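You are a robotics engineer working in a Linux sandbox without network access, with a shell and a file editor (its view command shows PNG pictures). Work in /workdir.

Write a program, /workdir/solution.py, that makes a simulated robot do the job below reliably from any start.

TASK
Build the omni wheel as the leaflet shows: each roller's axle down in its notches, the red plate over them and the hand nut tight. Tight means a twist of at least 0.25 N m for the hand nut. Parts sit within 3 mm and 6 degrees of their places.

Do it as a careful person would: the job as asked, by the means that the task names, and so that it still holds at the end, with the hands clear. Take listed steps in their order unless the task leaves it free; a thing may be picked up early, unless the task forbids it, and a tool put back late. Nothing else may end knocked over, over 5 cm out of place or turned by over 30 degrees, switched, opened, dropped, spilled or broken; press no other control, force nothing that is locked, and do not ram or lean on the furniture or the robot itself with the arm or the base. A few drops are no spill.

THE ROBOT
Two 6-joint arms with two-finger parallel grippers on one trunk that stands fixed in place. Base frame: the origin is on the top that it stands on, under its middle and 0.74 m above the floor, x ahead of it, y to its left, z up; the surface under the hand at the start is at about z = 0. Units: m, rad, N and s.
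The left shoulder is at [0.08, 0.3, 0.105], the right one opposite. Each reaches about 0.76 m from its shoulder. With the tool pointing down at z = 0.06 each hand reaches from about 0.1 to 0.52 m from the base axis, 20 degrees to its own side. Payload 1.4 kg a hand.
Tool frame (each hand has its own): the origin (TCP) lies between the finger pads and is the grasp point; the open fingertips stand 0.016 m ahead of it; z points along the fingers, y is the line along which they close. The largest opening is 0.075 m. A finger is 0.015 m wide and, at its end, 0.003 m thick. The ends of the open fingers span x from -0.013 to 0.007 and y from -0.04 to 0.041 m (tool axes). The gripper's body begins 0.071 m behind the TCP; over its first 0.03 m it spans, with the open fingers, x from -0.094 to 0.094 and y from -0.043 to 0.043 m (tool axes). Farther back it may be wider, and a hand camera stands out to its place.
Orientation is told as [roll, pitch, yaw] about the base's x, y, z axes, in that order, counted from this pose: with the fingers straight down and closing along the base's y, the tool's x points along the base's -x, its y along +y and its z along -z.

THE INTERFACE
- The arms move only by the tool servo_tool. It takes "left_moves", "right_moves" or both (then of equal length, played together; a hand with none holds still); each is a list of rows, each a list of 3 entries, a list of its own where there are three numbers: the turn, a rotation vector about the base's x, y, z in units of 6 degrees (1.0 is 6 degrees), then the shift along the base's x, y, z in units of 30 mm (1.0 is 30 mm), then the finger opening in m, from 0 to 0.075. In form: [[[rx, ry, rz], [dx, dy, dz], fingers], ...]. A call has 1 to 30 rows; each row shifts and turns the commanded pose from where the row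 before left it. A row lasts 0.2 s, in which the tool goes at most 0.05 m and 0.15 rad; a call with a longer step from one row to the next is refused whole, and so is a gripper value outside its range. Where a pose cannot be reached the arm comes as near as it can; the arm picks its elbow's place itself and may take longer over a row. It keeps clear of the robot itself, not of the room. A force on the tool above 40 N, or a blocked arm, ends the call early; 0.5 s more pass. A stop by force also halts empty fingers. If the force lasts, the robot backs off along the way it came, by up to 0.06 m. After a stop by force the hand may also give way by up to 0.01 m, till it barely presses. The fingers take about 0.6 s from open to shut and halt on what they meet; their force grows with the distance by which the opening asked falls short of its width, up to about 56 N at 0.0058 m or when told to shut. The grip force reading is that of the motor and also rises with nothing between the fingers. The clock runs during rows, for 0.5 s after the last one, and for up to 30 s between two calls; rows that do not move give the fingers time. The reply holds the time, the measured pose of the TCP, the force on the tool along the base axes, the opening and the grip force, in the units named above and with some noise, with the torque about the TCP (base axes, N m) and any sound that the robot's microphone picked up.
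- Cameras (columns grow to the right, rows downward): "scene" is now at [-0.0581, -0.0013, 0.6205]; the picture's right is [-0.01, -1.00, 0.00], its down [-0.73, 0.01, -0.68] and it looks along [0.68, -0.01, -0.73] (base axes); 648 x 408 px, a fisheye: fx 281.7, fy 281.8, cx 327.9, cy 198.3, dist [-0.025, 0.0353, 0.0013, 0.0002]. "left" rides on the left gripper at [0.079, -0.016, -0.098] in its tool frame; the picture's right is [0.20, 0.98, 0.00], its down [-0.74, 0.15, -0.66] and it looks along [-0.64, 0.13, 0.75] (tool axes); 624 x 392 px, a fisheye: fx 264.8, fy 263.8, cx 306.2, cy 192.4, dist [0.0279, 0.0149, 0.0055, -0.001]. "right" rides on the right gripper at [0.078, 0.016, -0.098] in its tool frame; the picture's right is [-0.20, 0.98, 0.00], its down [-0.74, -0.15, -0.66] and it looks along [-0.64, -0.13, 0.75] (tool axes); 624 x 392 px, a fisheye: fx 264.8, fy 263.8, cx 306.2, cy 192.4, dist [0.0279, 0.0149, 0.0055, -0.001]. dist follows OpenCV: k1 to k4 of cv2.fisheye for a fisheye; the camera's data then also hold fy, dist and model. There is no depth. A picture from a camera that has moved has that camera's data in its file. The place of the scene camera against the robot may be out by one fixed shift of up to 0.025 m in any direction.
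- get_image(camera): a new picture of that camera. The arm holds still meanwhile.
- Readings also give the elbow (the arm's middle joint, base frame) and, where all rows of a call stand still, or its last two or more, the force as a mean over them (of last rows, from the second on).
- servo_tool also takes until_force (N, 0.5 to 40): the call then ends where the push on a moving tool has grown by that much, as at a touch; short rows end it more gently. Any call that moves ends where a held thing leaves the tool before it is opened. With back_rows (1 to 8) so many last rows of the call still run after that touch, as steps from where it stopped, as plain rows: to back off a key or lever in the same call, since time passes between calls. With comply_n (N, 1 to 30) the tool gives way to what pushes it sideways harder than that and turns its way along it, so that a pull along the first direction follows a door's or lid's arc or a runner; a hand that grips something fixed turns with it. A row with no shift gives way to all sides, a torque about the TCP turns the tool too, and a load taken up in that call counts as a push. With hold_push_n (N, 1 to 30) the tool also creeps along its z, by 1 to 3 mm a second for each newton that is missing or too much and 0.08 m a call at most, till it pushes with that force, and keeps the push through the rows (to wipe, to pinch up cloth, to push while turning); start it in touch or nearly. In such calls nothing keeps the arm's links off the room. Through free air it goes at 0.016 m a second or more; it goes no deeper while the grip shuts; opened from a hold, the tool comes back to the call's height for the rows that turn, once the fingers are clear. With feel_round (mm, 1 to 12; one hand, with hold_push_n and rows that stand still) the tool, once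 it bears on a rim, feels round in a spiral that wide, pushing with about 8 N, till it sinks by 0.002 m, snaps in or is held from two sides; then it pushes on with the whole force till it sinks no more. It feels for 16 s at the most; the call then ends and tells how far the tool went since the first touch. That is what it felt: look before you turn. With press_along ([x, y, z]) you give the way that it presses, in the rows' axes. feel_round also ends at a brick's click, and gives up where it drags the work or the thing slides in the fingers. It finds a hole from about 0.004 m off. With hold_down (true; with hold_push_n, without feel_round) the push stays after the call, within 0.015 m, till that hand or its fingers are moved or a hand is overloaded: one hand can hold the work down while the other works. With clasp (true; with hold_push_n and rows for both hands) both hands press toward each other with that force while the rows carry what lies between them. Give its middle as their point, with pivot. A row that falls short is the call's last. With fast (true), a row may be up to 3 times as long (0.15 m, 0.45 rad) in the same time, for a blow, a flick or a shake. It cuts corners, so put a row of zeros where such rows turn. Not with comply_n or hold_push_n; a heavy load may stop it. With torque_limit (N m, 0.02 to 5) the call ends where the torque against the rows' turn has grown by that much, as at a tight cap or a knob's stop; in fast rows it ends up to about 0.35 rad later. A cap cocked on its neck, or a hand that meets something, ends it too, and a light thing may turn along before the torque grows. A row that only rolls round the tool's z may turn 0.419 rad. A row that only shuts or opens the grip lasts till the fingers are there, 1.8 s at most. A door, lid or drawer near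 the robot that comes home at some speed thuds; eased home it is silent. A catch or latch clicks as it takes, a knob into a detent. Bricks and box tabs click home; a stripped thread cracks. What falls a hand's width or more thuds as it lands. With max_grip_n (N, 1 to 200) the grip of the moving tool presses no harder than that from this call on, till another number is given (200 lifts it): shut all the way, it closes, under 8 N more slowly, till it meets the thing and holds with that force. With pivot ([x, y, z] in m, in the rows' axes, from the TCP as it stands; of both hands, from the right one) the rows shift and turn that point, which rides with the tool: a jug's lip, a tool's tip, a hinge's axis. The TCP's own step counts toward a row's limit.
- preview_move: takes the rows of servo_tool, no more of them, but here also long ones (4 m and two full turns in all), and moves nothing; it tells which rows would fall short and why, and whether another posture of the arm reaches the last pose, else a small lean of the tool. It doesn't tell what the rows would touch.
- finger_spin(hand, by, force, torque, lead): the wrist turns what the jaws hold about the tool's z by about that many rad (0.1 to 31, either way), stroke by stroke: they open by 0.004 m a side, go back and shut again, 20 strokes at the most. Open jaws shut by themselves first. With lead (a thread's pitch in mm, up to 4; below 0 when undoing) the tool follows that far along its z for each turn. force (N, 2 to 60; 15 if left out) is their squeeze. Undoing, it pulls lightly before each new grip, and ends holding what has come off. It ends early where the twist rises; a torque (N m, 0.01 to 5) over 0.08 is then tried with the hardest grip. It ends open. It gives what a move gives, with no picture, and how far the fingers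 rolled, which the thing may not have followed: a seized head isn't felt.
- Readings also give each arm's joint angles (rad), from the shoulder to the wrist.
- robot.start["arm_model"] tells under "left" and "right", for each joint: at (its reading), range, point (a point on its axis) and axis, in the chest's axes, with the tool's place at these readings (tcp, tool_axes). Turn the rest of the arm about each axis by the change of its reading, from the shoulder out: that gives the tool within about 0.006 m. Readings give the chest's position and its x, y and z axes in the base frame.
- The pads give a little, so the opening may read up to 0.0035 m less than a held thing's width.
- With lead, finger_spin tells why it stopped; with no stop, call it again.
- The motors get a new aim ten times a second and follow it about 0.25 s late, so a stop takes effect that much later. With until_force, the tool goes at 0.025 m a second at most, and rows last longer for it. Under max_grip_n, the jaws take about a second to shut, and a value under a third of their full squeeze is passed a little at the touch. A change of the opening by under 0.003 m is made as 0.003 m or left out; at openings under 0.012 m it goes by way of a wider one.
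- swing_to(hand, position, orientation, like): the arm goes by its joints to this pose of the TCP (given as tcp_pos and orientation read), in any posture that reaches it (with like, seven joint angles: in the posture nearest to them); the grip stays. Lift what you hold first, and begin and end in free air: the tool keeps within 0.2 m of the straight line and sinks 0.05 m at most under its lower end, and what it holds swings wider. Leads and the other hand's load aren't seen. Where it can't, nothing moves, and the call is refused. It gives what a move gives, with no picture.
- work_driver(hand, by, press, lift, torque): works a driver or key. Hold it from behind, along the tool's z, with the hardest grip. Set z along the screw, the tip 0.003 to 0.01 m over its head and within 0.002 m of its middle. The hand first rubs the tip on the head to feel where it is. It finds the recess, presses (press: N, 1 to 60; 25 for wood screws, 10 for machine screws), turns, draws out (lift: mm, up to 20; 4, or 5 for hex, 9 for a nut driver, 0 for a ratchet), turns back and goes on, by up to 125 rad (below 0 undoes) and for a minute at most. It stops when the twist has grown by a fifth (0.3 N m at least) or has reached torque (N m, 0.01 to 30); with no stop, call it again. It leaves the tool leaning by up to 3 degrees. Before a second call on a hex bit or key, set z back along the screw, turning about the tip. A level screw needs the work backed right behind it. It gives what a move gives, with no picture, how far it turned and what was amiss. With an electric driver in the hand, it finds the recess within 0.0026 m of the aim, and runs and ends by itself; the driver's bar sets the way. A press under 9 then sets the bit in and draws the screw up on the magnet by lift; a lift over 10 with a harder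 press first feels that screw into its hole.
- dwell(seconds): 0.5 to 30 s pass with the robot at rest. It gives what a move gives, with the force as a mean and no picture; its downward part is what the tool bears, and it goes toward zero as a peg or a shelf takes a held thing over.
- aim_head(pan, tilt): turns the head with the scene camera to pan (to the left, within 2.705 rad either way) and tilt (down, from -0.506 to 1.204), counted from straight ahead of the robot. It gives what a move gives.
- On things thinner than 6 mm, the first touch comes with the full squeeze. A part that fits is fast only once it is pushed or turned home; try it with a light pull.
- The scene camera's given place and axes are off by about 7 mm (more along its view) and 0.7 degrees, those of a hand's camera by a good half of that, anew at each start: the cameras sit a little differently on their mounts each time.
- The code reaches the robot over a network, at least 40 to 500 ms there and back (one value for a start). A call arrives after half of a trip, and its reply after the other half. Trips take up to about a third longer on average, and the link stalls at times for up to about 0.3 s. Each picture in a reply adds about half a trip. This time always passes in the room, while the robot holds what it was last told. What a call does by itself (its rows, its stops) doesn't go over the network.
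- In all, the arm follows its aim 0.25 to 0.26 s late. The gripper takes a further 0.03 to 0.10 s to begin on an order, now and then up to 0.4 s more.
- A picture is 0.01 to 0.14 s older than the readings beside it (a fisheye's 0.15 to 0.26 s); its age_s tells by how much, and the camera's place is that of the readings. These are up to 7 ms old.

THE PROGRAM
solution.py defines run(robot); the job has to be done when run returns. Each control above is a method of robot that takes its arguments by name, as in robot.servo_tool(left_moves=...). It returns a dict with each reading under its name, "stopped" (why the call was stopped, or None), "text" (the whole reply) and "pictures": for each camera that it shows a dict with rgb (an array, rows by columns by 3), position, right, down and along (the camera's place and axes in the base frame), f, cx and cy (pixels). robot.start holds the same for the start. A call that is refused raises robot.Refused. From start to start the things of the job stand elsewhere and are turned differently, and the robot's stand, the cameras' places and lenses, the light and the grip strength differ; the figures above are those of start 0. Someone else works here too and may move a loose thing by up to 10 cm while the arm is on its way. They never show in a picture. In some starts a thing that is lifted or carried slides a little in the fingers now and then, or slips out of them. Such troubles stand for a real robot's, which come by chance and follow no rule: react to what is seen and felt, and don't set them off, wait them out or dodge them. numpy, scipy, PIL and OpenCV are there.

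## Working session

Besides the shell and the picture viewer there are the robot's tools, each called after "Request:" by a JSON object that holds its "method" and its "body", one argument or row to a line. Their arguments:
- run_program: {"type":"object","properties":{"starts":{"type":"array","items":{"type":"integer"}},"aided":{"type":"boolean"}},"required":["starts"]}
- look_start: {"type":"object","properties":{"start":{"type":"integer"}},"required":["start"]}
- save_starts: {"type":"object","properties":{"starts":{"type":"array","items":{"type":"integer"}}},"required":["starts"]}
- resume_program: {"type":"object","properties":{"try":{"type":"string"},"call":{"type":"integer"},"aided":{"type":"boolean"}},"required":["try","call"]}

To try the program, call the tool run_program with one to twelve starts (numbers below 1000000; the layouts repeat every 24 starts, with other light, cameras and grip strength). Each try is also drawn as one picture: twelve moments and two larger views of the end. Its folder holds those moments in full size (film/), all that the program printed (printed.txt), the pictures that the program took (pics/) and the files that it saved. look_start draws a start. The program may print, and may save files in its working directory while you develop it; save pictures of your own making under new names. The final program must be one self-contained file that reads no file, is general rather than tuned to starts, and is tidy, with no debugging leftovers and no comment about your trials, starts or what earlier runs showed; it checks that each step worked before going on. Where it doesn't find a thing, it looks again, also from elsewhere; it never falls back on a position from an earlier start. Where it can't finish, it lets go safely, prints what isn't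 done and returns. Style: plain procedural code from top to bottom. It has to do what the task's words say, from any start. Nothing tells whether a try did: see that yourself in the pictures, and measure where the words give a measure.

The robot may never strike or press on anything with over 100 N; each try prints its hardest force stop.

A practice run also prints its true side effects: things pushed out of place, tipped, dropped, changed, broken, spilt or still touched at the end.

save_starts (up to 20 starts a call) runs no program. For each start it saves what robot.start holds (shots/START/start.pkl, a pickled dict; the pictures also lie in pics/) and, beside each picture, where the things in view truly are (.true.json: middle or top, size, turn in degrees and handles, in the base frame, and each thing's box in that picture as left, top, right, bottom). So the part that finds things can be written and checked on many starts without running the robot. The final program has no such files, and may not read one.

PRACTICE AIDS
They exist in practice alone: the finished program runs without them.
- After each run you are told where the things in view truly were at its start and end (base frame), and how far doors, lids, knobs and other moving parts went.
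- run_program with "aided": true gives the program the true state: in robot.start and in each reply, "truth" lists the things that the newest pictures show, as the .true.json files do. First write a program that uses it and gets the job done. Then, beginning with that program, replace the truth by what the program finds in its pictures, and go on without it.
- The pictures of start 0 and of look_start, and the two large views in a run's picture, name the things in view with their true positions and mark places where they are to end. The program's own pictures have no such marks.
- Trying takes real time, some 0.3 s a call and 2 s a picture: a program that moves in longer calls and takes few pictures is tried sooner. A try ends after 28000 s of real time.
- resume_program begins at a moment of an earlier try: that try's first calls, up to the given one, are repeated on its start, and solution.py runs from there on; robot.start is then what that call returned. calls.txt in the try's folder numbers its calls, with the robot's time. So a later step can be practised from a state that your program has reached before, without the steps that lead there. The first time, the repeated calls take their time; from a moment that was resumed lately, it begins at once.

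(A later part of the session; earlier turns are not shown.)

```bash
cd /workdir; ls . src dev runs; cat src/a_geometry.py
```

```text
.:
dev
pics
runs
shots
solution.py
src
start0

dev:
__pycache__
all.py
an1.py
cal1.py
col.py
core.py
geo.py
geo2.py
geo3.py
geo4.py
geo5.py
geo6.py
hub13.pkl
hubviews.pkl
kin0.py
lay.png
layouts.pkl
layouts.py
load.py
m.png
m2.png
mont.py
ov.txt
ov0.png
ov1.png
ov2.png
ov3.png
overview.py
plate13.pkl
sc1.py
t_scene.py

runs:
002_start1
004_start0
005_start18
005_start21
005_start9
006_start9
007_start13

src:
a_geometry.py
b_vision.py
"""Builds the omni wheel: eight rollers into the hub, the red plate over them, the hand nut tight.

The head camera tells roughly where things lie. The hand cameras measure them by fitting their
outlines, and each such measurement also corrects the arm's joint readings. Poses are 4 x 4
matrices in the base frame unless a name says otherwise; units are m, rad and N.
"""
import cv2
import numpy as np
from numpy.linalg import inv, norm
from scipy.ndimage import map_coordinates
from scipy.sparse.csgraph import dijkstra
from scipy.spatial.transform import Rotation

MM = 0.001
DEG = np.pi / 180
X, Y, Z = np.eye(3)

# The parts. A roller's frame is at its middle, with x along the axle; the others' at their foot.
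ROLLER_RADIUS = 12 * MM
WHEEL_RADIUS = 66 * MM
HUB_TOP = 16.3 * MM
POST_TOP = 31.5 * MM
STUD_TOP = 52 * MM
SEAT_RADIUS = 57.9 * MM
SEAT_HEIGHT = 13.6 * MM
PLATE_TOP = 7.3 * MM
BOSS_TOP = 18 * MM
NUT_TOP = 18 * MM
THREAD_PITCH = 1.25 * MM
LEAFLET = np.array([0.21, 0.0965, 0.265])  # half its width, half its depth, its height
REST_HEIGHT = {"roller": ROLLER_RADIUS, "hub": 0, "plate": 0, "nut": 0}
RADIUS = {"roller": 22 * MM, "hub": WHEEL_RADIUS, "plate": WHEEL_RADIUS, "nut": 20 * MM}
SYMMETRY = {"roller": 180 * DEG, "hub": 45 * DEG, "plate": 45 * DEG, "nut": 60 * DEG}

# The arms. Joints: base, shoulder, elbow, wrist pitch, wrist swing, roll.
DOWN = np.diag([-1.0, 1, -1])
WRIST_TO_TOOL = np.array([0.044, 0, 0.1663])
JOINT_LOW = np.array([-2.5, -1.45, -1.25, -3.0, -1.45, -2.0])
JOINT_HIGH = np.array([2.5, 2.0, 1.42, -0.07, 1.45, 2.0])
WIDE_OPEN = 0.075


# ---------------------------------------------------------------- poses and kinematics

def turn(axis, angle):
    """Rotation matrix, or one for each of several angles."""
    return Rotation.from_rotvec(np.multiply.outer(angle, axis)).as_matrix()


def pose(rotation=np.eye(3), at=(0, 0, 0)):
    """Pose matrix, or one for each of several rotations or places."""
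    result = np.zeros(np.broadcast_shapes(np.shape(rotation)[:-2], np.shape(at)[:-1]) + (4, 4))
    result[..., :3, :3], result[..., :3, 3], result[..., 3, 3] = rotation, at, 1
    return result


def from_vector(vector):
    return pose(Rotation.from_rotvec(vector[3:]).as_matrix(), vector[:3])


def to_vector(frame):
    return np.r_[frame[:3, 3], Rotation.from_matrix(frame[:3, :3]).as_rotvec()]


def apply(frame, points):
    return np.asarray(points) @ frame[:3, :3].T + frame[:3, 3]


def raised(frame, height):
    return pose(at=height * Z) @ frame


def heading(frame):
    return np.arctan2(frame[1, 0], frame[0, 0])


def wrap(angle, period):
    return (angle + period / 2) % period - period / 2


def unit(vectors):
    return vectors / (norm(vectors, axis=-1, keepdims=True) + 1e-12)


def difference(start, end):
    """The shift and the turn, along the base axes, that lead from one pose to another."""
    return end[:3, 3] - start[:3, 3], to_vector(end @ inv(start))[3:]


def combinations(*values):
    """Every combination of the given values, as one flat array for each."""
    return [grid.ravel() for grid in np.meshgrid(*values, indexing="ij")]


def link_frames(arm, joints):
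    """The frames of upper arm, forearm, wrist and tool."""
    base, shoulder, elbow, pitch, swing, roll = np.transpose(joints)
    upper = pose(turn(Z, base), arm["base"]) @ pose(turn(Y, shoulder), (0.02, 0, 0.105))
    fore = upper @ pose(turn(Y, elbow), (0, 0, 0.264))
    wrist = fore @ pose(turn(Y, pitch), (0.245, 0, 0.06))
    hand = wrist @ pose(turn(X, swing) @ turn(Z, roll) @ DOWN, (0, 0, -0.074))
    return upper, fore, wrist, hand @ pose(at=WRIST_TO_TOOL)


def joints_for(arm, tool):
    """The joint angles for one or several tool poses; not-a-number where out of reach."""
    x, y, z = np.transpose(tool[..., :3, 3] - tool[..., :3, :3] @ WRIST_TO_TOOL - arm["base"])
    base = np.arctan2(y, x)
    rest = turn(Z, -base) @ tool[..., :3, :3] @ DOWN
    lean = np.arctan2(rest[..., 0, 2], rest[..., 2, 2])
    swing = -np.arcsin(np.clip(rest[..., 1, 2], -1, 1))
    roll = np.arctan2(rest[..., 1, 0], rest[..., 1, 1])
    ahead, up = np.hypot(x, y) - 0.02 + 0.074 * np.sin(lean), z - 0.105 + 0.074 * np.cos(lean)
    upper, fore, span = 0.264, np.hypot(0.245, 0.06), np.hypot(ahead, up)
    with np.errstate(invalid="ignore"):
        shoulder = np.arctan2(ahead, up) - np.arccos((upper**2 + span**2 - fore**2) / (2 * upper * span))
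        elbow = np.arccos((span**2 - upper**2 - fore**2) / (2 * upper * fore)) - np.arctan2(0.245, 0.06)
    return np.stack([base, shoulder, elbow, lean - shoulder - elbow, swing, roll], axis=-1)


# ---------------------------------------------------------------- shapes and their outlines
# A solid is a list of convex point clouds. An outline is a pair of arrays, points and tangents,
# that runs anticlockwise round the thing as the camera sees it.

def prism(corners, low, high):
    return np.vstack([np.c_[corners, np.full(len(corners), z)] for z in (low, high)])


def circle(radius, centre=(0, 0)):
    angles = np.arange(48) * 7.5 * DEG
    return radius * np.c_[np.cos(angles), np.sin(angles)] + centre


def spoke_corners():
    """The corners of each of the eight spokes, from its root round its end and back to its root."""
    side = np.array([[31.0, 9.35, 0], [44.85, 15.45, 0], [64.2, 15.45, 0]]) * MM
    other_side = (side * (1, -1, 1))[::-1] @ turn(Z, 45 * DEG).T
    spoke = np.vstack([side, turn(Z, 22.5 * DEG) @ X * WHEEL_RADIUS, other_side])
    return [spoke @ turn(Z, k * 45 * DEG).T for k in range(8)]


def solid(kind):
    if kind == "roller":
        profile = [(x, 12 - 1.35 * (x / 13.7) ** 2) for x in np.linspace(-13.7, 13.7, 11)]
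        profile += [(-15.2, 8.9), (15.2, 8.9)]
        return [np.vstack([np.c_[np.full(48, x), circle(radius)] for x, radius in profile]) * MM]
    if kind == "nut":
        lobes = [prism(circle(6 * MM, centre), 4.5 * MM, NUT_TOP) for centre in circle(14 * MM)[::8]]
        return lobes + [prism(circle(15 * MM), 0, NUT_TOP), prism(circle(16 * MM), 0, 4.5 * MM)]
    spokes = np.array(spoke_corners())[..., :2]
    faces = [*spokes[:, [0, 1, 5, 6]], *spokes[:, 1:6], np.vstack(spokes[:, [0, 6]])]
    return [prism(face, 0, PLATE_TOP) for face in faces] + [prism(circle(20.5 * MM), 0, BOSS_TOP)]


def along_lines(lines, spacing):
    """The outline that follows some lines, each given by its corners."""
    points, tangents = [], []
    for corners in lines:
        corners = np.asarray(corners, float)
        steps = np.diff(corners, axis=0)
        way = np.r_[0, np.cumsum(norm(steps, axis=1))]
        stops = np.linspace(0, way[-1], max(3, round(way[-1] / spacing)))[1:-1]
        points.append(np.stack([np.interp(stops, way, column) for column in corners.T], axis=1))
        tangents.append(unit(steps)[np.searchsorted(way, stops) - 1])
    return np.vstack(points), np.vstack(tangents)


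def silhouette(pieces, eye):
    """The outline of a solid as seen from a point in its own frame."""
    back = unit(eye)
    right = unit(np.cross(np.eye(3)[np.argmin(abs(back))], back))
    axes = np.array([right, np.cross(back, right), back])

    def flatten(points):
        local = (points - eye) @ axes.T
        return (400 - 4000 * norm(eye) * local[:, :2] / local[:, 2:]).astype(np.float32)

    cover, lines = np.zeros((800, 800), np.uint8), []
    for piece in pieces:
        rim = piece[cv2.convexHull(flatten(piece), returnPoints=False)[:, 0]]
        cv2.fillConvexPoly(cover, np.int32(flatten(rim).round()), 1)
        lines.append(np.vstack([rim, rim[:1]]))
    points, tangents = along_lines(lines, 1.2 * MM)
    outside = points + 0.7 * MM * unit(np.cross(tangents, eye - points))
    free = sample(cover, flatten(outside)) < 0.5
    return points[free], tangents[free]


def outline_of(kind):
    """A function that gives a part's outline for a place of the eye. The hub's is that of its top."""
    if kind != "hub":
        pieces = solid(kind)
        return lambda eye: silhouette(pieces, eye)
    lines = []
    for a, b, c, tip, d, e, f in np.array(spoke_corners()) + HUB_TOP * Z:
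        lines += [(a, b, (b + c) / 2), (c, tip, d), ((d + e) / 2, e, f), (f, turn(Z, 45 * DEG) @ a)]
    edges = along_lines(lines, 2 * MM)
    return lambda eye: edges


def finger_outline(opening):
    """The edges of the parted fingers that a hand camera sees against the table, in the tool frame."""
    finger = np.array([[7, 22.5, -45], [7, 7.9, -10.5], [7, 3.6, 13], [7, 2.4, 16], [7, 0, 16],
                       [-4.5, -0.1, 13], [-16.9, 0.15, 0], [-32.2, 1.3, -16]]) * MM + opening / 2 * Y
    lines = [finger[:3], finger[3:5], finger[3:5], finger[5:]]
    return along_lines(lines + [line[::-1] * (1, -1, 1) for line in lines], 2.5 * MM)
```

```bash
cd /workdir; cat src/b_vision.py; cat dev/t_scene.py dev/load.py
```

```text
# ---------------------------------------------------------------- pictures

def stated_camera(picture):
    axes = np.transpose([picture["right"], picture["down"], picture["along"]])
    return pose(Rotation.from_matrix(axes).as_matrix(), picture["position"])


def prepare(picture, camera):
    """Adds colour masks to a picture, and for each kind of part a layer in which it is bright."""
    rgb = picture["rgb"].astype(np.float32)
    red, green, blue = cv2.split(rgb)
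    low, high = np.minimum(np.minimum(red, green), blue), np.maximum(np.maximum(red, green), blue)
    view = dict(picture, camera=camera, hub=(low + red) / 2, roller=green - blue, warm=red - blue,
                plate=red - 1.25 * green + 0.25 * blue, nut=low - 1.5 * high)
    red, green, blue = cv2.split(cv2.GaussianBlur(rgb, (0, 0), 0.7))
    view["bright"] = high = np.maximum(np.maximum(red, green), blue)
    view["yellow"] = (green - blue > 0.31 * high + 5) & (red > 0.95 * green)
    view["red"] = (red - green > 0.3 * high + 4) & (green - blue < 0.18 * high)
    view["blue"] = blue - red > 0.07 * high + 2
    view["hidden"] = np.zeros(high.shape, bool)
    return view


def project(view, points):
    """The pixels at which a fisheye picture shows some points."""
    x, y, z = np.moveaxis(apply(inv(view["camera"]), points), -1, 0)
    off_axis = np.hypot(x, y) + 1e-12
    angle = np.arctan2(off_axis, z)
    scale = angle * np.polyval([*view["dist"][::-1], 1], np.minimum(angle, 1.7) ** 2) / off_axis
    return np.stack([view["cx"] + view["f"] * scale * x, view["cy"] + view["fy"] * scale * y], axis=-1)


def on_plane(view, pixels, height):
    """The points at a given height that some pixels show."""
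    flat = (np.asarray(pixels) - (view["cx"], view["cy"])) / (view["f"], view["fy"])
    angles = np.linspace(0, 1.7, 400)
    radii = angles * np.polyval([*view["dist"][::-1], 1], angles**2)
    angle = np.interp(norm(flat, axis=-1, keepdims=True), radii, angles)
    rays = np.concatenate([unit(flat) * np.sin(angle), np.cos(angle)], axis=-1) @ view["camera"][:3, :3].T
    eye = view["camera"][:3, 3]
    return eye + rays * (height - eye[2]) / np.minimum(rays[..., 2:], -1e-3)


def sample(layer, pixels, outside=0.0):
    places = np.reshape(pixels, (-1, 2)).T[::-1]
    return map_coordinates(layer, places, float, order=1, cval=outside).reshape(np.shape(pixels)[:-1])


def blurred(layer, pixels):
    return cv2.GaussianBlur(np.float32(layer), (0, 0), pixels)


def grown(mask, pixels):
    return cv2.dilate(np.uint8(mask), cv2.getStructuringElement(cv2.MORPH_ELLIPSE, (2 * pixels + 1,) * 2)) > 0


def mask_of(view, frame, pieces):
    """The pixels that a solid covers."""
    mask = np.zeros(view["hidden"].shape, np.uint8)
    for piece in pieces:
        cv2.fillConvexPoly(mask, cv2.convexHull(np.int32(project(view, apply(frame, piece)).round())), 1)
    return mask > 0


def in_picture(view, frame, points, tangents):
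    """An outline's pixels and its outward normals there."""
    pixels = project(view, apply(frame, points))
    ahead = unit(project(view, apply(frame, points + 1e-4 * tangents)) - pixels)
    return pixels, np.c_[-ahead[:, 1], ahead[:, 0]]


def find_edges(layer, pixels, normals, reach):
    """How far along each normal the layer falls most steeply, and by how much it falls there."""
    offsets = np.arange(-reach - 1, reach + 1.01, 0.25)
    profiles = sample(layer, pixels[:, None] + offsets[:, None] * normals[:, None], np.nan)
    falls, offsets = np.nan_to_num(profiles[:, :-4] - profiles[:, 4:]), offsets[2:-2]
    best = np.argmax(falls * np.exp(-0.5 * (offsets / reach) ** 2), axis=1)
    steepest = falls[np.arange(len(best)), best]
    weights = np.maximum(falls - 0.5 * steepest[:, None], 0) * (abs(offsets - offsets[best, None]) < 1.6)
    return weights @ offsets / (weights.sum(axis=1) + 1e-9), steepest


def fit_outline(view, layer, outline, guess, spread, reaches=(5, 3, 2, 1.5, 1.5), ignore=False):
    """Moves a pose, by about the spread along and about its own axes, till its outline lies on edges.

    Gives the pose, its covariance, the share of the outline in sight, and how much of that fits.
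    """
    frame, prior = guess, np.diag(1 / np.square(spread))
    for reach in reaches:
        points, tangents = outline(apply(inv(frame), view["camera"][:3, 3]))
        pixels, normals = in_picture(view, frame, points, tangents)
        offsets, falls = find_edges(view[layer], pixels, normals, reach)
        in_sight = sample(view["hidden"] | ignore, pixels, 1) == 0
        usable = in_sight * np.clip(falls / 4 - 0.5, 0, 1)
        slopes = np.stack([np.sum((project(view, apply(frame, points + 1e-5 * axis)) - pixels) * normals, axis=1)
                           for axis in (X, Y, Z)], axis=1) / 1e-5
        slopes = np.c_[slopes, np.cross(points, slopes)]
        moved, step = to_vector(inv(guess) @ frame), np.zeros(6)
        for tolerance in reach / np.array([1, 2, 3, 4, 4]):
            weighted = slopes.T * usable / (1 + ((offsets - slopes @ step) / tolerance) ** 2) / tolerance**2
            covariance = inv(weighted @ slopes + prior)
            step = covariance @ (weighted @ offsets - prior @ moved)
        frame = frame @ from_vector(step)
    fitting = (usable > 0.3) & (abs(offsets - slopes @ step) < 0.7)
    return {"pose": frame, "covariance": covariance, "seen": in_sight.mean(),
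            "fit": fitting.sum() / max(in_sight.sum(), 20)}


# ---------------------------------------------------------------- finding parts in a picture

def measure(view, kind, guess, reaches=(5, 3, 2, 1.5, 1.5)):
    """Fits a part that rests near a guessed pose. The head camera is too far to tell height and tilt."""
    height, tilt = (8 * MM, 4 * DEG) if view["close"] else (1 * MM, 0.3 * DEG)
    in_front = grown(view["yellow"] | view["red"], 2) if kind == "hub" else False
    spread = [20 * MM, 20 * MM, height, tilt, tilt, 20 * DEG]
    return dict(fit_outline(view, kind, outline_of(kind), guess, spread, reaches, in_front), kind=kind)


def believable(thing):
    return thing["fit"] > 0.62 and thing["seen"] > (0.15 if thing["kind"] == "hub" else 0.4)


def table_grid(middle, half, step, height=0.0):
    offsets = np.arange(-half, half + step / 2, step)
    x, y = np.meshgrid(middle[0] + offsets, middle[1] + offsets, indexing="ij")
    return np.dstack([x, y, np.full_like(x, height)])


def find_spoked(view, kind, middle, half, foot=0.0):
    """Looks for the hub or the plate by the eightfold pattern of its spokes."""
    grid = table_grid(middle, half + WHEEL_RADIUS, 2 * MM, foot + (HUB_TOP if kind == "hub" else PLATE_TOP / 2))
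    pixels = project(view, grid)
    known = np.float32(sample(view["hidden"] | grown(view["yellow"], 1), pixels, 1) == 0)
    plan = sample(view[kind], pixels) * known
    plan = np.tanh((plan - blurred(plan, 6) / (blurred(known, 6) + 1e-3)) / 15) * known
    x, y, _ = np.moveaxis(table_grid((0, 0), WHEEL_RADIUS, 2 * MM), -1, 0)
    pattern = np.exp(8j * np.arctan2(y, x)) * (abs(np.hypot(x, y) - 50 * MM) < 16 * MM)
    match = cv2.filter2D(plan, -1, pattern.real) + 1j * cv2.filter2D(plan, -1, pattern.imag)
    match /= abs(pattern).sum()
    for _ in range(3):
        best = np.unravel_index(np.argmax(abs(match)), match.shape)
        if abs(match[best]) < 0.09:
            break
        guess = pose(turn(Z, np.angle(match[best]) / 8), [*grid[best][:2], foot])
        thing = measure(view, kind, guess, (9, 7, 5, 3, 2, 1.5) if view["close"] else (2, 1.5, 1.5))
        rim = project(view, apply(thing["pose"], prism(circle(26 * MM), PLATE_TOP, HUB_TOP)))
        if believable(thing) and (sample(view["red"], rim).mean() > 0.3) == (kind == "plate"):
            return thing
        match[norm(grid - grid[best], axis=-1) < 15 * MM] = 0
    return None


def find_small(view, kind):
    """All the rollers, or nuts, that a picture shows: blobs of their colour, size and outline."""
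    mask = view["yellow"]
    if kind == "nut":
        size = 95 if view["close"] else 27
        surround = cv2.morphologyEx(view["bright"], cv2.MORPH_CLOSE, np.ones((size, size), np.uint8))
        mask = view["bright"] - 2.5 * blurred(view["warm"], 1) < 0.8 * surround
        mask &= abs(blurred(view["warm"], 1)) < 0.3 * view["bright"] + 3
        mask = grown(~grown(~mask, 2), 2)
    count, labels, stats, centres = cv2.connectedComponentsWithStats(np.uint8(mask & ~view["hidden"]))
    cloud, eye, found = np.vstack(solid(kind)), view["camera"][:3, 3], []
    for label in range(1, count):
        middle = on_plane(view, centres[label], REST_HEIGHT[kind] + cloud[:, 2].mean())
        size = np.sqrt(stats[label, 4]) * norm(middle - eye) / view["f"] / (27 * MM if kind == "roller" else 34 * MM)
        if not 0.6 < size < 1.6 or norm(middle - eye) > (0.33 if view["close"] else 1.3):
            continue
        shape = np.cov(np.nonzero(labels == label)[::-1])
        guesses = pose(turn(Z, np.arange(0, SYMMETRY[kind], 15 * DEG)), [*middle[:2], REST_HEIGHT[kind]])
        misfits = []
        for guess in guesses:
            moments = cv2.moments(cv2.convexHull(np.float32(project(view, apply(guess, cloud)))))
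            expected = np.array([moments[name] for name in ("mu20", "mu11", "mu11", "mu02")])
            misfits.append(norm(unit(expected) - unit(shape.ravel())))
        reaches = (6, 4, 3, 2, 1.5, 1.5) if view["close"] else (2, 1.5, 1.5)
        fits = [measure(view, kind, guesses[index], reaches) for index in np.argsort(misfits)[[0, 2]]]
        thing = max(fits, key=lambda fit: fit["fit"])
        if believable(thing):
            found.append(thing)
    return found


def square_turn(view, thing):
    """The turn, 0 or 45 degrees, that lays a hub's or plate's x axis square to its post or hole."""
    squares = [(10 * MM, HUB_TOP), (7.5 * MM, POST_TOP)] if thing["kind"] == "hub" else [(10.1 * MM, BOSS_TOP)]
    corners = np.array([[1, 1], [-1, 1], [-1, -1], [1, -1], [1, 1]])
    edges = along_lines([np.c_[half * corners, np.full(5, height)] for half, height in squares], 1 * MM)
    contrasts = []
    for angle in (0, 45 * DEG):
        pixels, normals = in_picture(view, thing["pose"] @ pose(turn(Z, angle)), *edges)
        layer = view[thing["kind"]]
        contrasts.append(np.sqrt(abs(sample(layer, pixels + normals) - sample(layer, pixels - normals))).mean())
    print("square", thing["kind"], np.round(contrasts, 2))  #DBG
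    return 45 * DEG * np.argmax(contrasts)


# ---------------------------------------------------------------- the room, from the head camera

def true_head_camera(view, bases):
    """The head camera's pose, corrected by the edges of the plates that the arms stand on."""
    eye = view["camera"][:3, 3]
    edge = np.array([[36, 45, 0], [36, 100, 0], [-36, 100, 0], [-36, 45, 0]]) * MM
    lines = [base - eye - np.sign(base[1]) * edge[k:k + 2] for base in bases for k in range(3)]
    edges = along_lines(lines, 5 * MM)
    found = fit_outline(view, "warm", lambda _: edges, pose(at=eye), [20 * MM] * 3 + [0.4 * DEG] * 3,
                        (14, 10, 6, 3, 2, 1.5))
    return pose(at=eye) @ inv(found["pose"]) @ view["camera"] if found["fit"] > 0.5 else view["camera"]


def leaflet_points(across, up):
    """Points on the leaflet's printed side; across runs from -1 to 1 and up from 0 to 1."""
    return np.stack(np.broadcast_arrays(across, np.subtract(up, 1.0), up), axis=-1) * LEAFLET


def find_leaflet(view):
    """The pose of the leaflet: a white board with coloured print that stands on the blue table."""
    x, y, yaw = combinations(np.arange(0.2, 0.85, 0.02), np.arange(-0.55, 0.56, 0.02), np.arange(-170, -9, 5) * DEG)
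    guesses = pose(turn(Z, yaw), np.c_[x, y, 0 * x])
    paper = view["hub"] + 2 * np.minimum(view["warm"], 0)
    view["paper"] = cv2.morphologyEx(paper, cv2.MORPH_CLOSE, np.ones((3, 3), np.uint8))
    paper, ink, table = blurred(view["paper"], 1.5) / 100, blurred(view["yellow"] | view["red"], 5), view["blue"]
    across, up = np.linspace(-0.9, 0.9, 6), np.linspace(0.1, 0.9, 4)

    def rim(side, foot):
        return np.vstack([leaflet_points(across, foot), leaflet_points(across, 1 - foot),
                          leaflet_points(side, up), leaflet_points(-side, up)])

    def at(layer, points):
        return sample(layer, project(view, points @ guesses[:, :3, :3].transpose(0, 2, 1) + guesses[:, None, :3, 3]))

    score = 4 * at(ink, leaflet_points(*combinations([-0.6, -0.1, 0.3, 0.7], [0.25, 0.7]))).mean(axis=1)
    score += (at(table, leaflet_points(across, -0.08)) - at(table, leaflet_points(across, 0.08))).mean(axis=1)
    likely = np.argsort(-score)[:6000]
    guesses = guesses[likely]
    score = score[likely] + 3 * np.tanh(at(paper, rim(0.94, 0.04)) - at(paper, rim(1.1, -0.07))).mean(axis=1)
    edges = along_lines([leaflet_points([-1, 1, 1, -1, -1], [0, 0, 1, 1, 0])], 10 * MM)
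    spread = [30 * MM, 30 * MM, 3 * MM, 0.4 * DEG, 0.4 * DEG, 10 * DEG]
    fits = [fit_outline(view, "paper", lambda _: edges, guess, spread, (8, 5, 3, 2, 2))
            for guess in guesses[np.argsort(-score)[:6]]]
    found = max(fits, key=lambda fit: fit["fit"])
    view["lf"] = found["fit"]  #DBG
    if found["fit"] < 0.4:
        return None
    return pose(turn(Z, heading(found["pose"])), found["pose"][:3, 3] * (1, 1, 0))


def leaflet_mask(view, leaflet):
    front = along_lines([leaflet_points([-1, 1, 1, -1, -1], [0, 0, 1, 1, 0])], 10 * MM)[0]
    mask = np.zeros(view["hidden"].shape, np.uint8)
    cv2.fillPoly(mask, [np.int32(project(view, apply(leaflet, front)))], 1)
    return mask > 0


def find_table(view, leaflet):
    """The table's edges as outward normals and distances; the first is the one along the wall."""
    grid = table_grid((0.4, 0), 1.1, 5 * MM)
    blue = ~grown(sample(view["blue"], project(view, grid)) < 0.5, 2)
    _, labels, stats, _ = cv2.connectedComponentsWithStats(np.uint8(blue))
    points = grid[grown(blue & (stats[labels, 4] > 400), 2)]
    angle = cv2.minAreaRect(np.float32(points[:, :2]))[2] * DEG
    behind = heading(leaflet) + 90 * DEG
    normals = turn(Z, behind + wrap(angle - behind, 90 * DEG) + np.arange(4) * 90 * DEG) @ X
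    return normals, (points @ normals.T).max(axis=0)


from load import *
LY=pickle.load(open('layouts.pkl','rb'));B=[np.array([.06,.3,0]),np.array([.06,-.3,0])];EE=[];YE=[]
for s in range(26):
    t0=time.time();c=pickle.load(open(f'../shots/{s}/start.pkl','rb'))['pictures']['scene'];v=prepare(c,stated_camera(c));v['close']=False
    v['camera']=true_head_camera(v,B);sh=(v['camera'][:3,3]-c['position'])*1000
    L=find_leaflet(v);t=[t for t in LY[s%24] if t['name']=='leaflet'][0]
    if L is None: print(s,'no leaflet',v['lf']);continue
    v['hidden']=leaflet_mask(v,L);n,d=find_table(v,L)
    th=find_small(v,'roller')+find_small(v,'nut')+[x for x in [find_spoked(v,k,(.35,0),.8) for k in('hub','plate')] if x]
    E=[];ex=[]
    for x in th:
        tt=min([t for t in LY[s%24] if t['name'].endswith(x['kind'])],key=lambda t:norm(t['centre']-x['pose'][:3,3]));e=(x['pose'][:3,3]-tt['centre'])[:2]*1000
        if norm(e)>40: ex.append((x['kind'],x['pose'][:2,3]*1000,round(x['fit'],2)))
        else:
            E.append((x['kind'][0],e,x['fit']));EE.append(e)
            if x['kind']=='roller': YE.append(wrap(heading(x['pose'])/DEG-tt['yaw'],180))
    print(s,sh,'leaf',(L[:2,3]-t['centre'][:2])*1000,round(heading(L)/DEG-t['yaw'],1),round(v['lf'],2),'tab',round(np.arctan2(n[0,1],n[0,0])/DEG),(d*100).round(),''.join(e[0] for e in E),np.mean([e[1] for e in E],0),round(min(e[2] for e in E),2),ex,round(time.time()-t0,1))
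print(np.mean(EE,0),np.std(EE,0),np.percentile(np.abs(YE),[50,90,99]))
import glob,pickle,time
exec(compile(''.join(open(f).read() for f in sorted(glob.glob('/workdir/src/[a-y]_*.py'))),'/workdir/dev/all.py','exec'))
open('/workdir/dev/all.py','w').write(''.join(open(f).read() for f in sorted(glob.glob('/workdir/src/[a-y]_*.py'))))
np.set_printoptions(precision=1,suppress=True,linewidth=200)
```

```bash
cd /workdir; cat dev/core.py dev/geo.py dev/cal1.py solution.py
```

```text
import numpy as np, cv2, pickle, time
from scipy.spatial.transform import Rotation as Rot
DOWN=np.diag([-1.,1,-1])
BASE={'left':np.array([0.06,0.3,0.]),'right':np.array([0.06,-0.3,0.])}
def Rx(a): c,s=np.cos(a),np.sin(a); return np.array([[1,0,0],[0,c,-s],[0,s,c]])
def Ry(a): c,s=np.cos(a),np.sin(a); return np.array([[c,0,s],[0,1,0],[-s,0,c]])
def Rz(a): c,s=np.cos(a),np.sin(a); return np.array([[c,-s,0],[s,c,0],[0,0,1]])
def pose(R,p):
    T=np.eye(4);T[:3,:3]=R;T[:3,3]=p;return T
inv=np.linalg.inv
def wrap(a,per=2*np.pi): return (a+per/2)%per-per/2
WOFF=np.array([0.044,0,0.1663])
def fk(h,q):
    R=Rz(q[0]);p=BASE[h]+R@[0.02,0,0.105]
    R=R@Ry(q[1]);p=p+R@[0,0,0.264]
    R=R@Ry(q[2]);p=p+R@[0.245,0,0.06]
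    R=R@Ry(q[3]);p=p+R@[0,0,-0.074]
    R=R@Rx(q[4])@Rz(q[5])@DOWN
    return pose(R,p+R@WOFF)
def ik(h,T):
    w=T[:3,3]-T[:3,:3]@WOFF-BASE[h]
    q0=np.arctan2(w[1],w[0])
    M=Rz(-q0)@T[:3,:3]@DOWN
    s=np.arctan2(M[0,2],M[2,2]);q4=-np.arcsin(np.clip(M[1,2],-1,1));q5=np.arctan2(M[1,0],M[1,1])
    x=np.hypot(w[0],w[1])-0.02+0.074*np.sin(s);z=w[2]-0.105+0.074*np.cos(s)
    a,b,d=0.264,np.hypot(0.245,0.06),np.hypot(x,z)
    if d>a+b or d<0.02: return None
    q1=np.arctan2(x,z)-np.arccos((a*a+d*d-b*b)/(2*a*d))
    q2=np.pi-np.arccos((a*a+b*b-d*d)/(2*a*b))-np.arctan2(0.245,0.06)
    return np.array([q0,q1,q2,s-q1-q2,q4,q5])
def joints(h,r):
    j=r[h+'_joint angles'];s=1 if h=='left' else -1
    return np.array([-s*j[0],j[1],j[3]-np.pi/2,j[4]-np.pi/2,s*(j[5]-np.pi/2),s*j[6]])
def read(h,r): return pose(Rot.from_euler('xyz',r[h+'_orientation']).as_matrix()@DOWN,r[h+'_tcp_pos'])
def campose(c):
    u,_,v=np.linalg.svd(np.array([c['right'],c['down'],c['along']]).T);return pose(u@v,c['position'])
def project(c,P):
    r=np.hypot(P[...,0],P[...,1])+1e-12;t=np.arctan2(r,P[...,2]);k=c['dist'];t2=t*t
    s=t*(1+t2*(k[0]+t2*(k[1]+t2*(k[2]+t2*k[3]))))/r
    return np.stack([c['f']*s*P[...,0]+c['cx'],c['fy']*s*P[...,1]+c['cy']],-1)
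def rays(c,uv):
    uv=np.asarray(uv,float);x=(uv[...,0]-c['cx'])/c['f'];y=(uv[...,1]-c['cy'])/c['fy'];d=np.hypot(x,y)+1e-12;t=d.copy();k=c['dist']
    for i in range(8):
        t2=t*t;t=t-(t*(1+t2*(k[0]+t2*(k[1]+t2*(k[2]+t2*k[3]))))-d)/(1+t2*(3*k[0]+t2*(5*k[1]+t2*(7*k[2]+9*t2*k[3]))))
    return np.stack([np.sin(t)*x/d,np.sin(t)*y/d,np.cos(t)],-1)
def tf(T,P): return np.asarray(P)@T[:3,:3].T+T[:3,3]
class Rig:
    def __init__(s,robot): s.robot=robot;s.r=robot.start;s.log=[('start',{},robot.start)];s.g={'left':0.075,'right':0.075}
    def call(s,n,**k):
        r=getattr(s.robot,n)(**k);s.log.append((n,k,r))
        if 'right_tcp_pos' in r: s.r=r
        if r['stopped']: print('STOP',n,r['stopped'])
        return r
    def rows(s,h,Ts,g=None,step=0.04,hold=0):
        A=read(h,s.r);rows=[]
        if g is not None: s.g[h]=g
        for B in Ts:
            d=B[:3,3]-A[:3,3];w=Rot.from_matrix(B[:3,:3]@A[:3,:3].T).as_rotvec()
            n=int(max(1,np.ceil(np.linalg.norm(d)/step),np.ceil(np.linalg.norm(w)/0.14)))
            rows+=[[list(w/n/np.radians(6)),list(d/n/0.03),s.g[h]]]*n;A=B
        return rows+[[[0,0,0],[0,0,0],s.g[h]]]*hold
    def go(s,h,*Ts,g=None,step=0.04,hold=0,**k):
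        rows=s.rows(h,Ts,g,step,hold)
        for i in range(0,len(rows),30): r=s.call('servo_tool',**{h+'_moves':rows[i:i+30]},**k)
        return r
    def goq(s,h,T,**k):
        a,b=ik(h,read(h,s.r)),ik(h,T);n=int(np.ceil(np.abs(b-a).max()/0.25))
        return s.go(h,*[fk(h,a+(b-a)*(i+1)/n) for i in range(n)],**k)
    def pic(s,c): return s.call('get_image',camera=c)
    def save(s): pickle.dump(s.log,open('log.pkl','wb'))
from core import *
from scipy.optimize import least_squares
from scipy.ndimage import map_coordinates
np.set_printoptions(precision=2,suppress=True,linewidth=200)
def twist(x): return pose(Rot.from_rotvec(x[3:6]).as_matrix(),x[:3])
def samp(im,uv): return map_coordinates(im,[uv[...,1],uv[...,0]],order=1,mode='nearest')
def seg(a,b,n):
    a,b=np.array(a,float),np.array(b,float);t=(np.arange(n)+1)/(n+1);d=(b-a)/np.linalg.norm(b-a)
    return np.c_[a+t[:,None]*(b-a),np.tile(d,(n,1))]
def star(p,z,notch=True):
    ri,a,u2,g,u3,ro=p[:6];c,s=np.cos(np.pi/8),np.sin(np.pi/8);E=[]
    half=[seg((ri,0,z),(ri,a,z),4),seg((ri,a,z),(u2,g,z),8),seg((u2,g,z),(u2+6 if notch else u3,g,z),3 if notch else 8),seg((u3,g,z),(ro*c,ro*s,z),5)]
    h=np.vstack(half);h=np.vstack([h,h*[1,-1,1,-1,1,1]])
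    E=np.vstack([np.c_[h[:,:3]@Rz(k*np.pi/4).T,h[:,3:]@Rz(k*np.pi/4).T] for k in range(8)])
    return E[:,:3]/1000,E[:,3:]
def normals(c,T,P,D):
    uv=project(c,tf(T,P));t=project(c,tf(T,P+1e-4*D))-uv;t/=np.linalg.norm(t,axis=1)[:,None]
    return uv,np.c_[-t[:,1],t[:,0]]
def search(im,uv,n,rng):
    s=np.arange(-rng-1,rng+1.01,0.25);pr=samp(im,uv[:,None]+s[None,:,None]*n[:,None]);g=pr[:,:-4]-pr[:,4:];s=s[2:-2]
    k=np.argmax((g*np.exp(-.5*(s/rng)**2))[:,1:-1],1)+1;i=np.arange(len(k))
    w=np.clip(g-0.5*g[i,k][:,None],0,None)*(np.abs(s-s[k][:,None])<1.6)
    off=(w*s).sum(1)/(w.sum(1)+1e-9)
    ok=(g[i,k]>4)&(uv[:,0]>5)&(uv[:,0]<im.shape[1]-5)&(uv[:,1]>5)&(uv[:,1]<im.shape[0]-5)
    return uv+off[:,None]*n,ok
def fit(c,im,T,P,D,rngs=(5,3,2,1.5),coarse=25):
    if coarse:
        b=cv2.GaussianBlur(im,(0,0),1.5);gx,gy=cv2.Sobel(b,-1,1,0),cv2.Sobel(b,-1,0,1);m=np.hypot(gx,gy)+20;gx/=m;gy/=m;best=(-9,None)
        for yaw in np.radians(np.arange(-8,9,2)):
          for dz in (-.006,0,.006):
            S=np.array([(x,y,dz) for x in np.arange(-coarse,coarse+1,1.5)/1000 for y in np.arange(-coarse,coarse+1,1.5)/1000])
            Q=P[::2]@Rz(yaw).T;uv,n=normals(c,T,Q,D[::2]@Rz(yaw).T);U=project(c,tf(T,Q[None]+S[:,None]))
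            sc=-(samp(gx,U)*n[:,0]+samp(gy,U)*n[:,1]).mean(1);k=sc.argmax()
            if sc[k]>best[0]: best=(sc[k],T@pose(Rz(yaw),S[k]))
        T=best[1]
    for r in rngs:
        uv,n=normals(c,T,P,D);m,ok=search(im,uv,n,r)
        f=lambda x:(((project(c,tf(T@twist(x),P))-m)*n).sum(1))[ok]
        o=least_squares(f,np.zeros(6),loss='cauchy',f_scale=r/5,x_scale=[.001]*3+[.02]*3);T=T@twist(o.x)
    res=((project(c,tf(T,P))-m)*n).sum(1)
    return T,m,n,ok&(abs(res)<1),res
def rect(c,T,z,half=70,res=0.1):
    g=np.arange(-half,half,res)/1000;X,Y=np.meshgrid(g,-g);uv=project(c,tf(T,np.dstack([X,Y,X*0+z/1000]))).astype(np.float32)
    return cv2.remap(c['rgb'][:,:,::-1],uv[...,0],uv[...,1],cv2.INTER_CUBIC)
def views(run,name):
    L=pickle.load(open(f'../runs/{run}/log.pkl','rb'));V=[]
    for n,k,r in L:
        if 'right_tcp_pos' in r: last=r
        if n=='get_image' and k['camera']!='scene':
            h=k['camera'];c=r['pictures'][h];tt=[t for t in r['truth'] if name in t['name']];F=read(h,last)
            if not tt: continue
            t=min(tt,key=lambda t:np.linalg.norm(t['centre']-F[:3,3]))
            V.append(dict(h=h,c=c,W=pose(Rz(np.radians(t['yaw'])),t['centre'][:2]+[0]),F=F,r=last,t=t))
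    return V
if __name__=='__main__':
    p=np.array([30,9.5,45,16,62,64.]);V=views('005_start9','hub')+views('005_start21','hub')
    for v in V: v['T']=inv(campose(v['c']))@v['W'];v['im']=v['c']['rgb'].astype(np.float32)@np.float32([.6,.4,0])
    for it in range(4):
        P,D=star(p,16)
        for v in V: v['T'],v['m'],v['n'],v['ok'],v['res']=fit(v['c'],v['im'],v['T'],P,D,coarse=25 if it==0 else 0,rngs=(5,3,3) if it<2 else (2,1.5))
        for k in range(3):
            A=[];b=[]
            for v in V:
                ok=abs(v['res'])<(2.5 if it<2 else 0.8)
                f=lambda x:(((project(v['c'],tf(v['T']@twist(x[:6]),star(p+np.r_[x[6:],0],16)[0]))-v['m'])*v['n']).sum(1))[ok]
                r=f(np.zeros(11));J=np.array([(f(e*1e-6)-r)/1e-6 for e in np.eye(11)]).T;N=np.eye(len(r))-J[:,:6]@np.linalg.pinv(J[:,:6]);A.append(N@J[:,6:]);b.append(N@r)
            p[:5]-=np.linalg.lstsq(np.vstack(A),np.hstack(b))[0]
        print(p,np.mean([v['ok'].mean() for v in V]),np.mean([v['res'][v['ok']].std() for v in V]))
    for v in V:
        E=campose(v['c'])@v['T'];print((E[:3,3]-v['W'][:3,3])*1000,np.degrees(Rot.from_matrix(E[:3,:3]@v['W'][:3,:3].T).as_rotvec()),round(v['ok'].mean(),2),round(v['res'][v['ok']].std(),2),ik('right',v['F']))
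    pickle.dump(V,open('hubviews.pkl','wb'))
    R=[rect(v['c'],v['T']@pose(Rz(k*np.pi/2),[0,0,0]),16,res=.14) for v in V[:24] for k in range(4)]
    cv2.imwrite('m.png',np.median(R,0))
from geo import *
V=pickle.load(open('hubviews.pkl','rb'))
def log6(T): return np.r_[T[:3,3],Rot.from_matrix(T[:3,:3]).as_rotvec()]
def gravity(q):
    def U(q):
        R=Rz(q[0])@Ry(q[1]);e=R@[0,0,.264];R=R@Ry(q[2]);w=e+R@[.245,0,.06];R=R@Ry(q[3]);c=w+R@[0,0,-.074];R=R@Rx(q[4])@Rz(q[5])@DOWN
        return 9.81*(1.4*e[2]/2+1.0*(e[2]+w[2])/2+0.45*(w[2]+c[2])/2+0.4*c[2]+0.7*(c+R@[0.01,0,.07])[2])
    return np.array([(U(q+d*1e-5)-U(q))/1e-5 for d in np.eye(6)])
for Vs in (V[:30],V[30:]):
  Vs=[v for v in Vs if v['ok'].mean()>0.7]
  X=inv(Vs[0]['F'])@campose(Vs[0]['c'])
  print('X jitter',np.std([log6(inv(X)@inv(v['F'])@campose(v['c'])) for v in Vs],0)*1000)
  for v in Vs: v['q']=ik('right',campose(v['c'])@inv(X));v['g']=gravity(v['q'])
  print(np.std([v['q']-joints('right',v['r']) for v in Vs],0)*1000)
  for sg in (1e-6,0.02):
    def f(x,raw=False):
        r=[]
        for v in Vs:
            T=v['T']@pose(np.eye(3),[0,0,.016]);T[:3,3]*=1+x[12]
            E=fk('right',v['q']+x[:6]-x[17:23]*v['g'])@twist(x[6:12])@X@T
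            r.append(np.r_[(E[:3,3]-v['W'][:3,3]-x[13:16]-[0,0,.016])*1000,np.degrees(Rot.from_matrix(E[:3,:3]@v['W'][:3,:3].T).as_rotvec()-[0,0,x[16]])])
        if raw: return np.array(r)
        return np.r_[(np.array(r)/[.3,.3,.3,.2,.2,.2]).ravel(),x/np.r_[[.03]*6,[.004]*3,[.01]*3,.05,.0003,.0003,.005,.005,[sg]*6]]
    o=least_squares(f,np.zeros(23));x=o.x;sd=np.sqrt(np.diag(inv(o.jac.T@o.jac)))
    print('dq',np.degrees(x[:6]),np.degrees(sd[:6]),'\ncam',x[6:9]*1000,np.degrees(x[9:12]),sd[6:9]*1000,'scale',x[12],sd[12],'hub',x[13:16]*1000,sd[15]*1000,np.degrees(x[16]),'\ncompl',x[17:]*1000,sd[17:]*1000)
    print('res',f(x,True).std(0))
print(f(x,True))
import sys; sys.path.insert(0,'/workdir/dev')
from core import *
def run(robot):
    g=Rig(robot);rng=np.random.default_rng(1)
    def where(name,near):
        return min([np.array(t['centre']) for t in g.log[-1][2]['truth'] if name in t['name']],key=lambda c:np.linalg.norm(c[:2]-near))*[1,1,0]
    for h in ('left','right'):
        g.go(h,pose(Ry(0.5)@DOWN,BASE[h]*[1,1.5,1]+[0.2,0,0.1]))
        for w in (0.075,0.06,0.045,0.03,0.015,0.0,0.075):
            g.go(h,read(h,g.r),g=w,hold=2);g.pic(h)
    for h,name,near in [('right','plate',(0,0)),('left','nut',(0,0)),('left','rubber',(0.27,0.44)),('right','hub',(0,0))]:
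        g.pic('scene');p=where(name,near);az=np.arctan2(*(p-BASE[h])[1::-1])
        g.goq(h,pose(Rz(az)@DOWN,p+[0,0,0.08]));g.call('dwell',seconds=2);g.pic('scene');p=where(name,near);az=np.arctan2(*(p-BASE[h])[1::-1])
        for yaw in np.linspace(-1.2,1.2,4):
          for pitch in (0.5,0,-0.3,-0.6):
            R=Rz(az+yaw)@Ry(pitch)@DOWN;big=name in('hub','plate')
            off={0.5:[0.04,0,0.06],0:[0.01,0,0.05],-0.3:[-0.02,0,0.045],-0.6:[-0.02,0,0.045]}[pitch] if big else {0.5:[0.015,0,0.04],0:[0.0,0,0.04],-0.3:[0.01,0,0.04],-0.6:[0.03,0,0.035]}[pitch]
            T=pose(R,p+Rz(az+yaw)@off+[0,0,0.012*(name=='hub')]);q=ik(h,T)
            if q is None or q[3]>-0.05: continue
            g.go(h,T,step=0.02);g.pic(h)
        g.go(h,pose(Rz(az)@DOWN,p+[0,0,0.12]))
    g.goq('left',pose(Rz(-1.57)@Ry(-0.5)@DOWN,[0.22,0.12,0.22]))
    for yaw in (1.57,0,-0.8):
        g.goq('right',pose(Rz(yaw)@DOWN,[0.22,-0.13,0.08]));g.pic('left');g.pic('scene')
    g.save()
```

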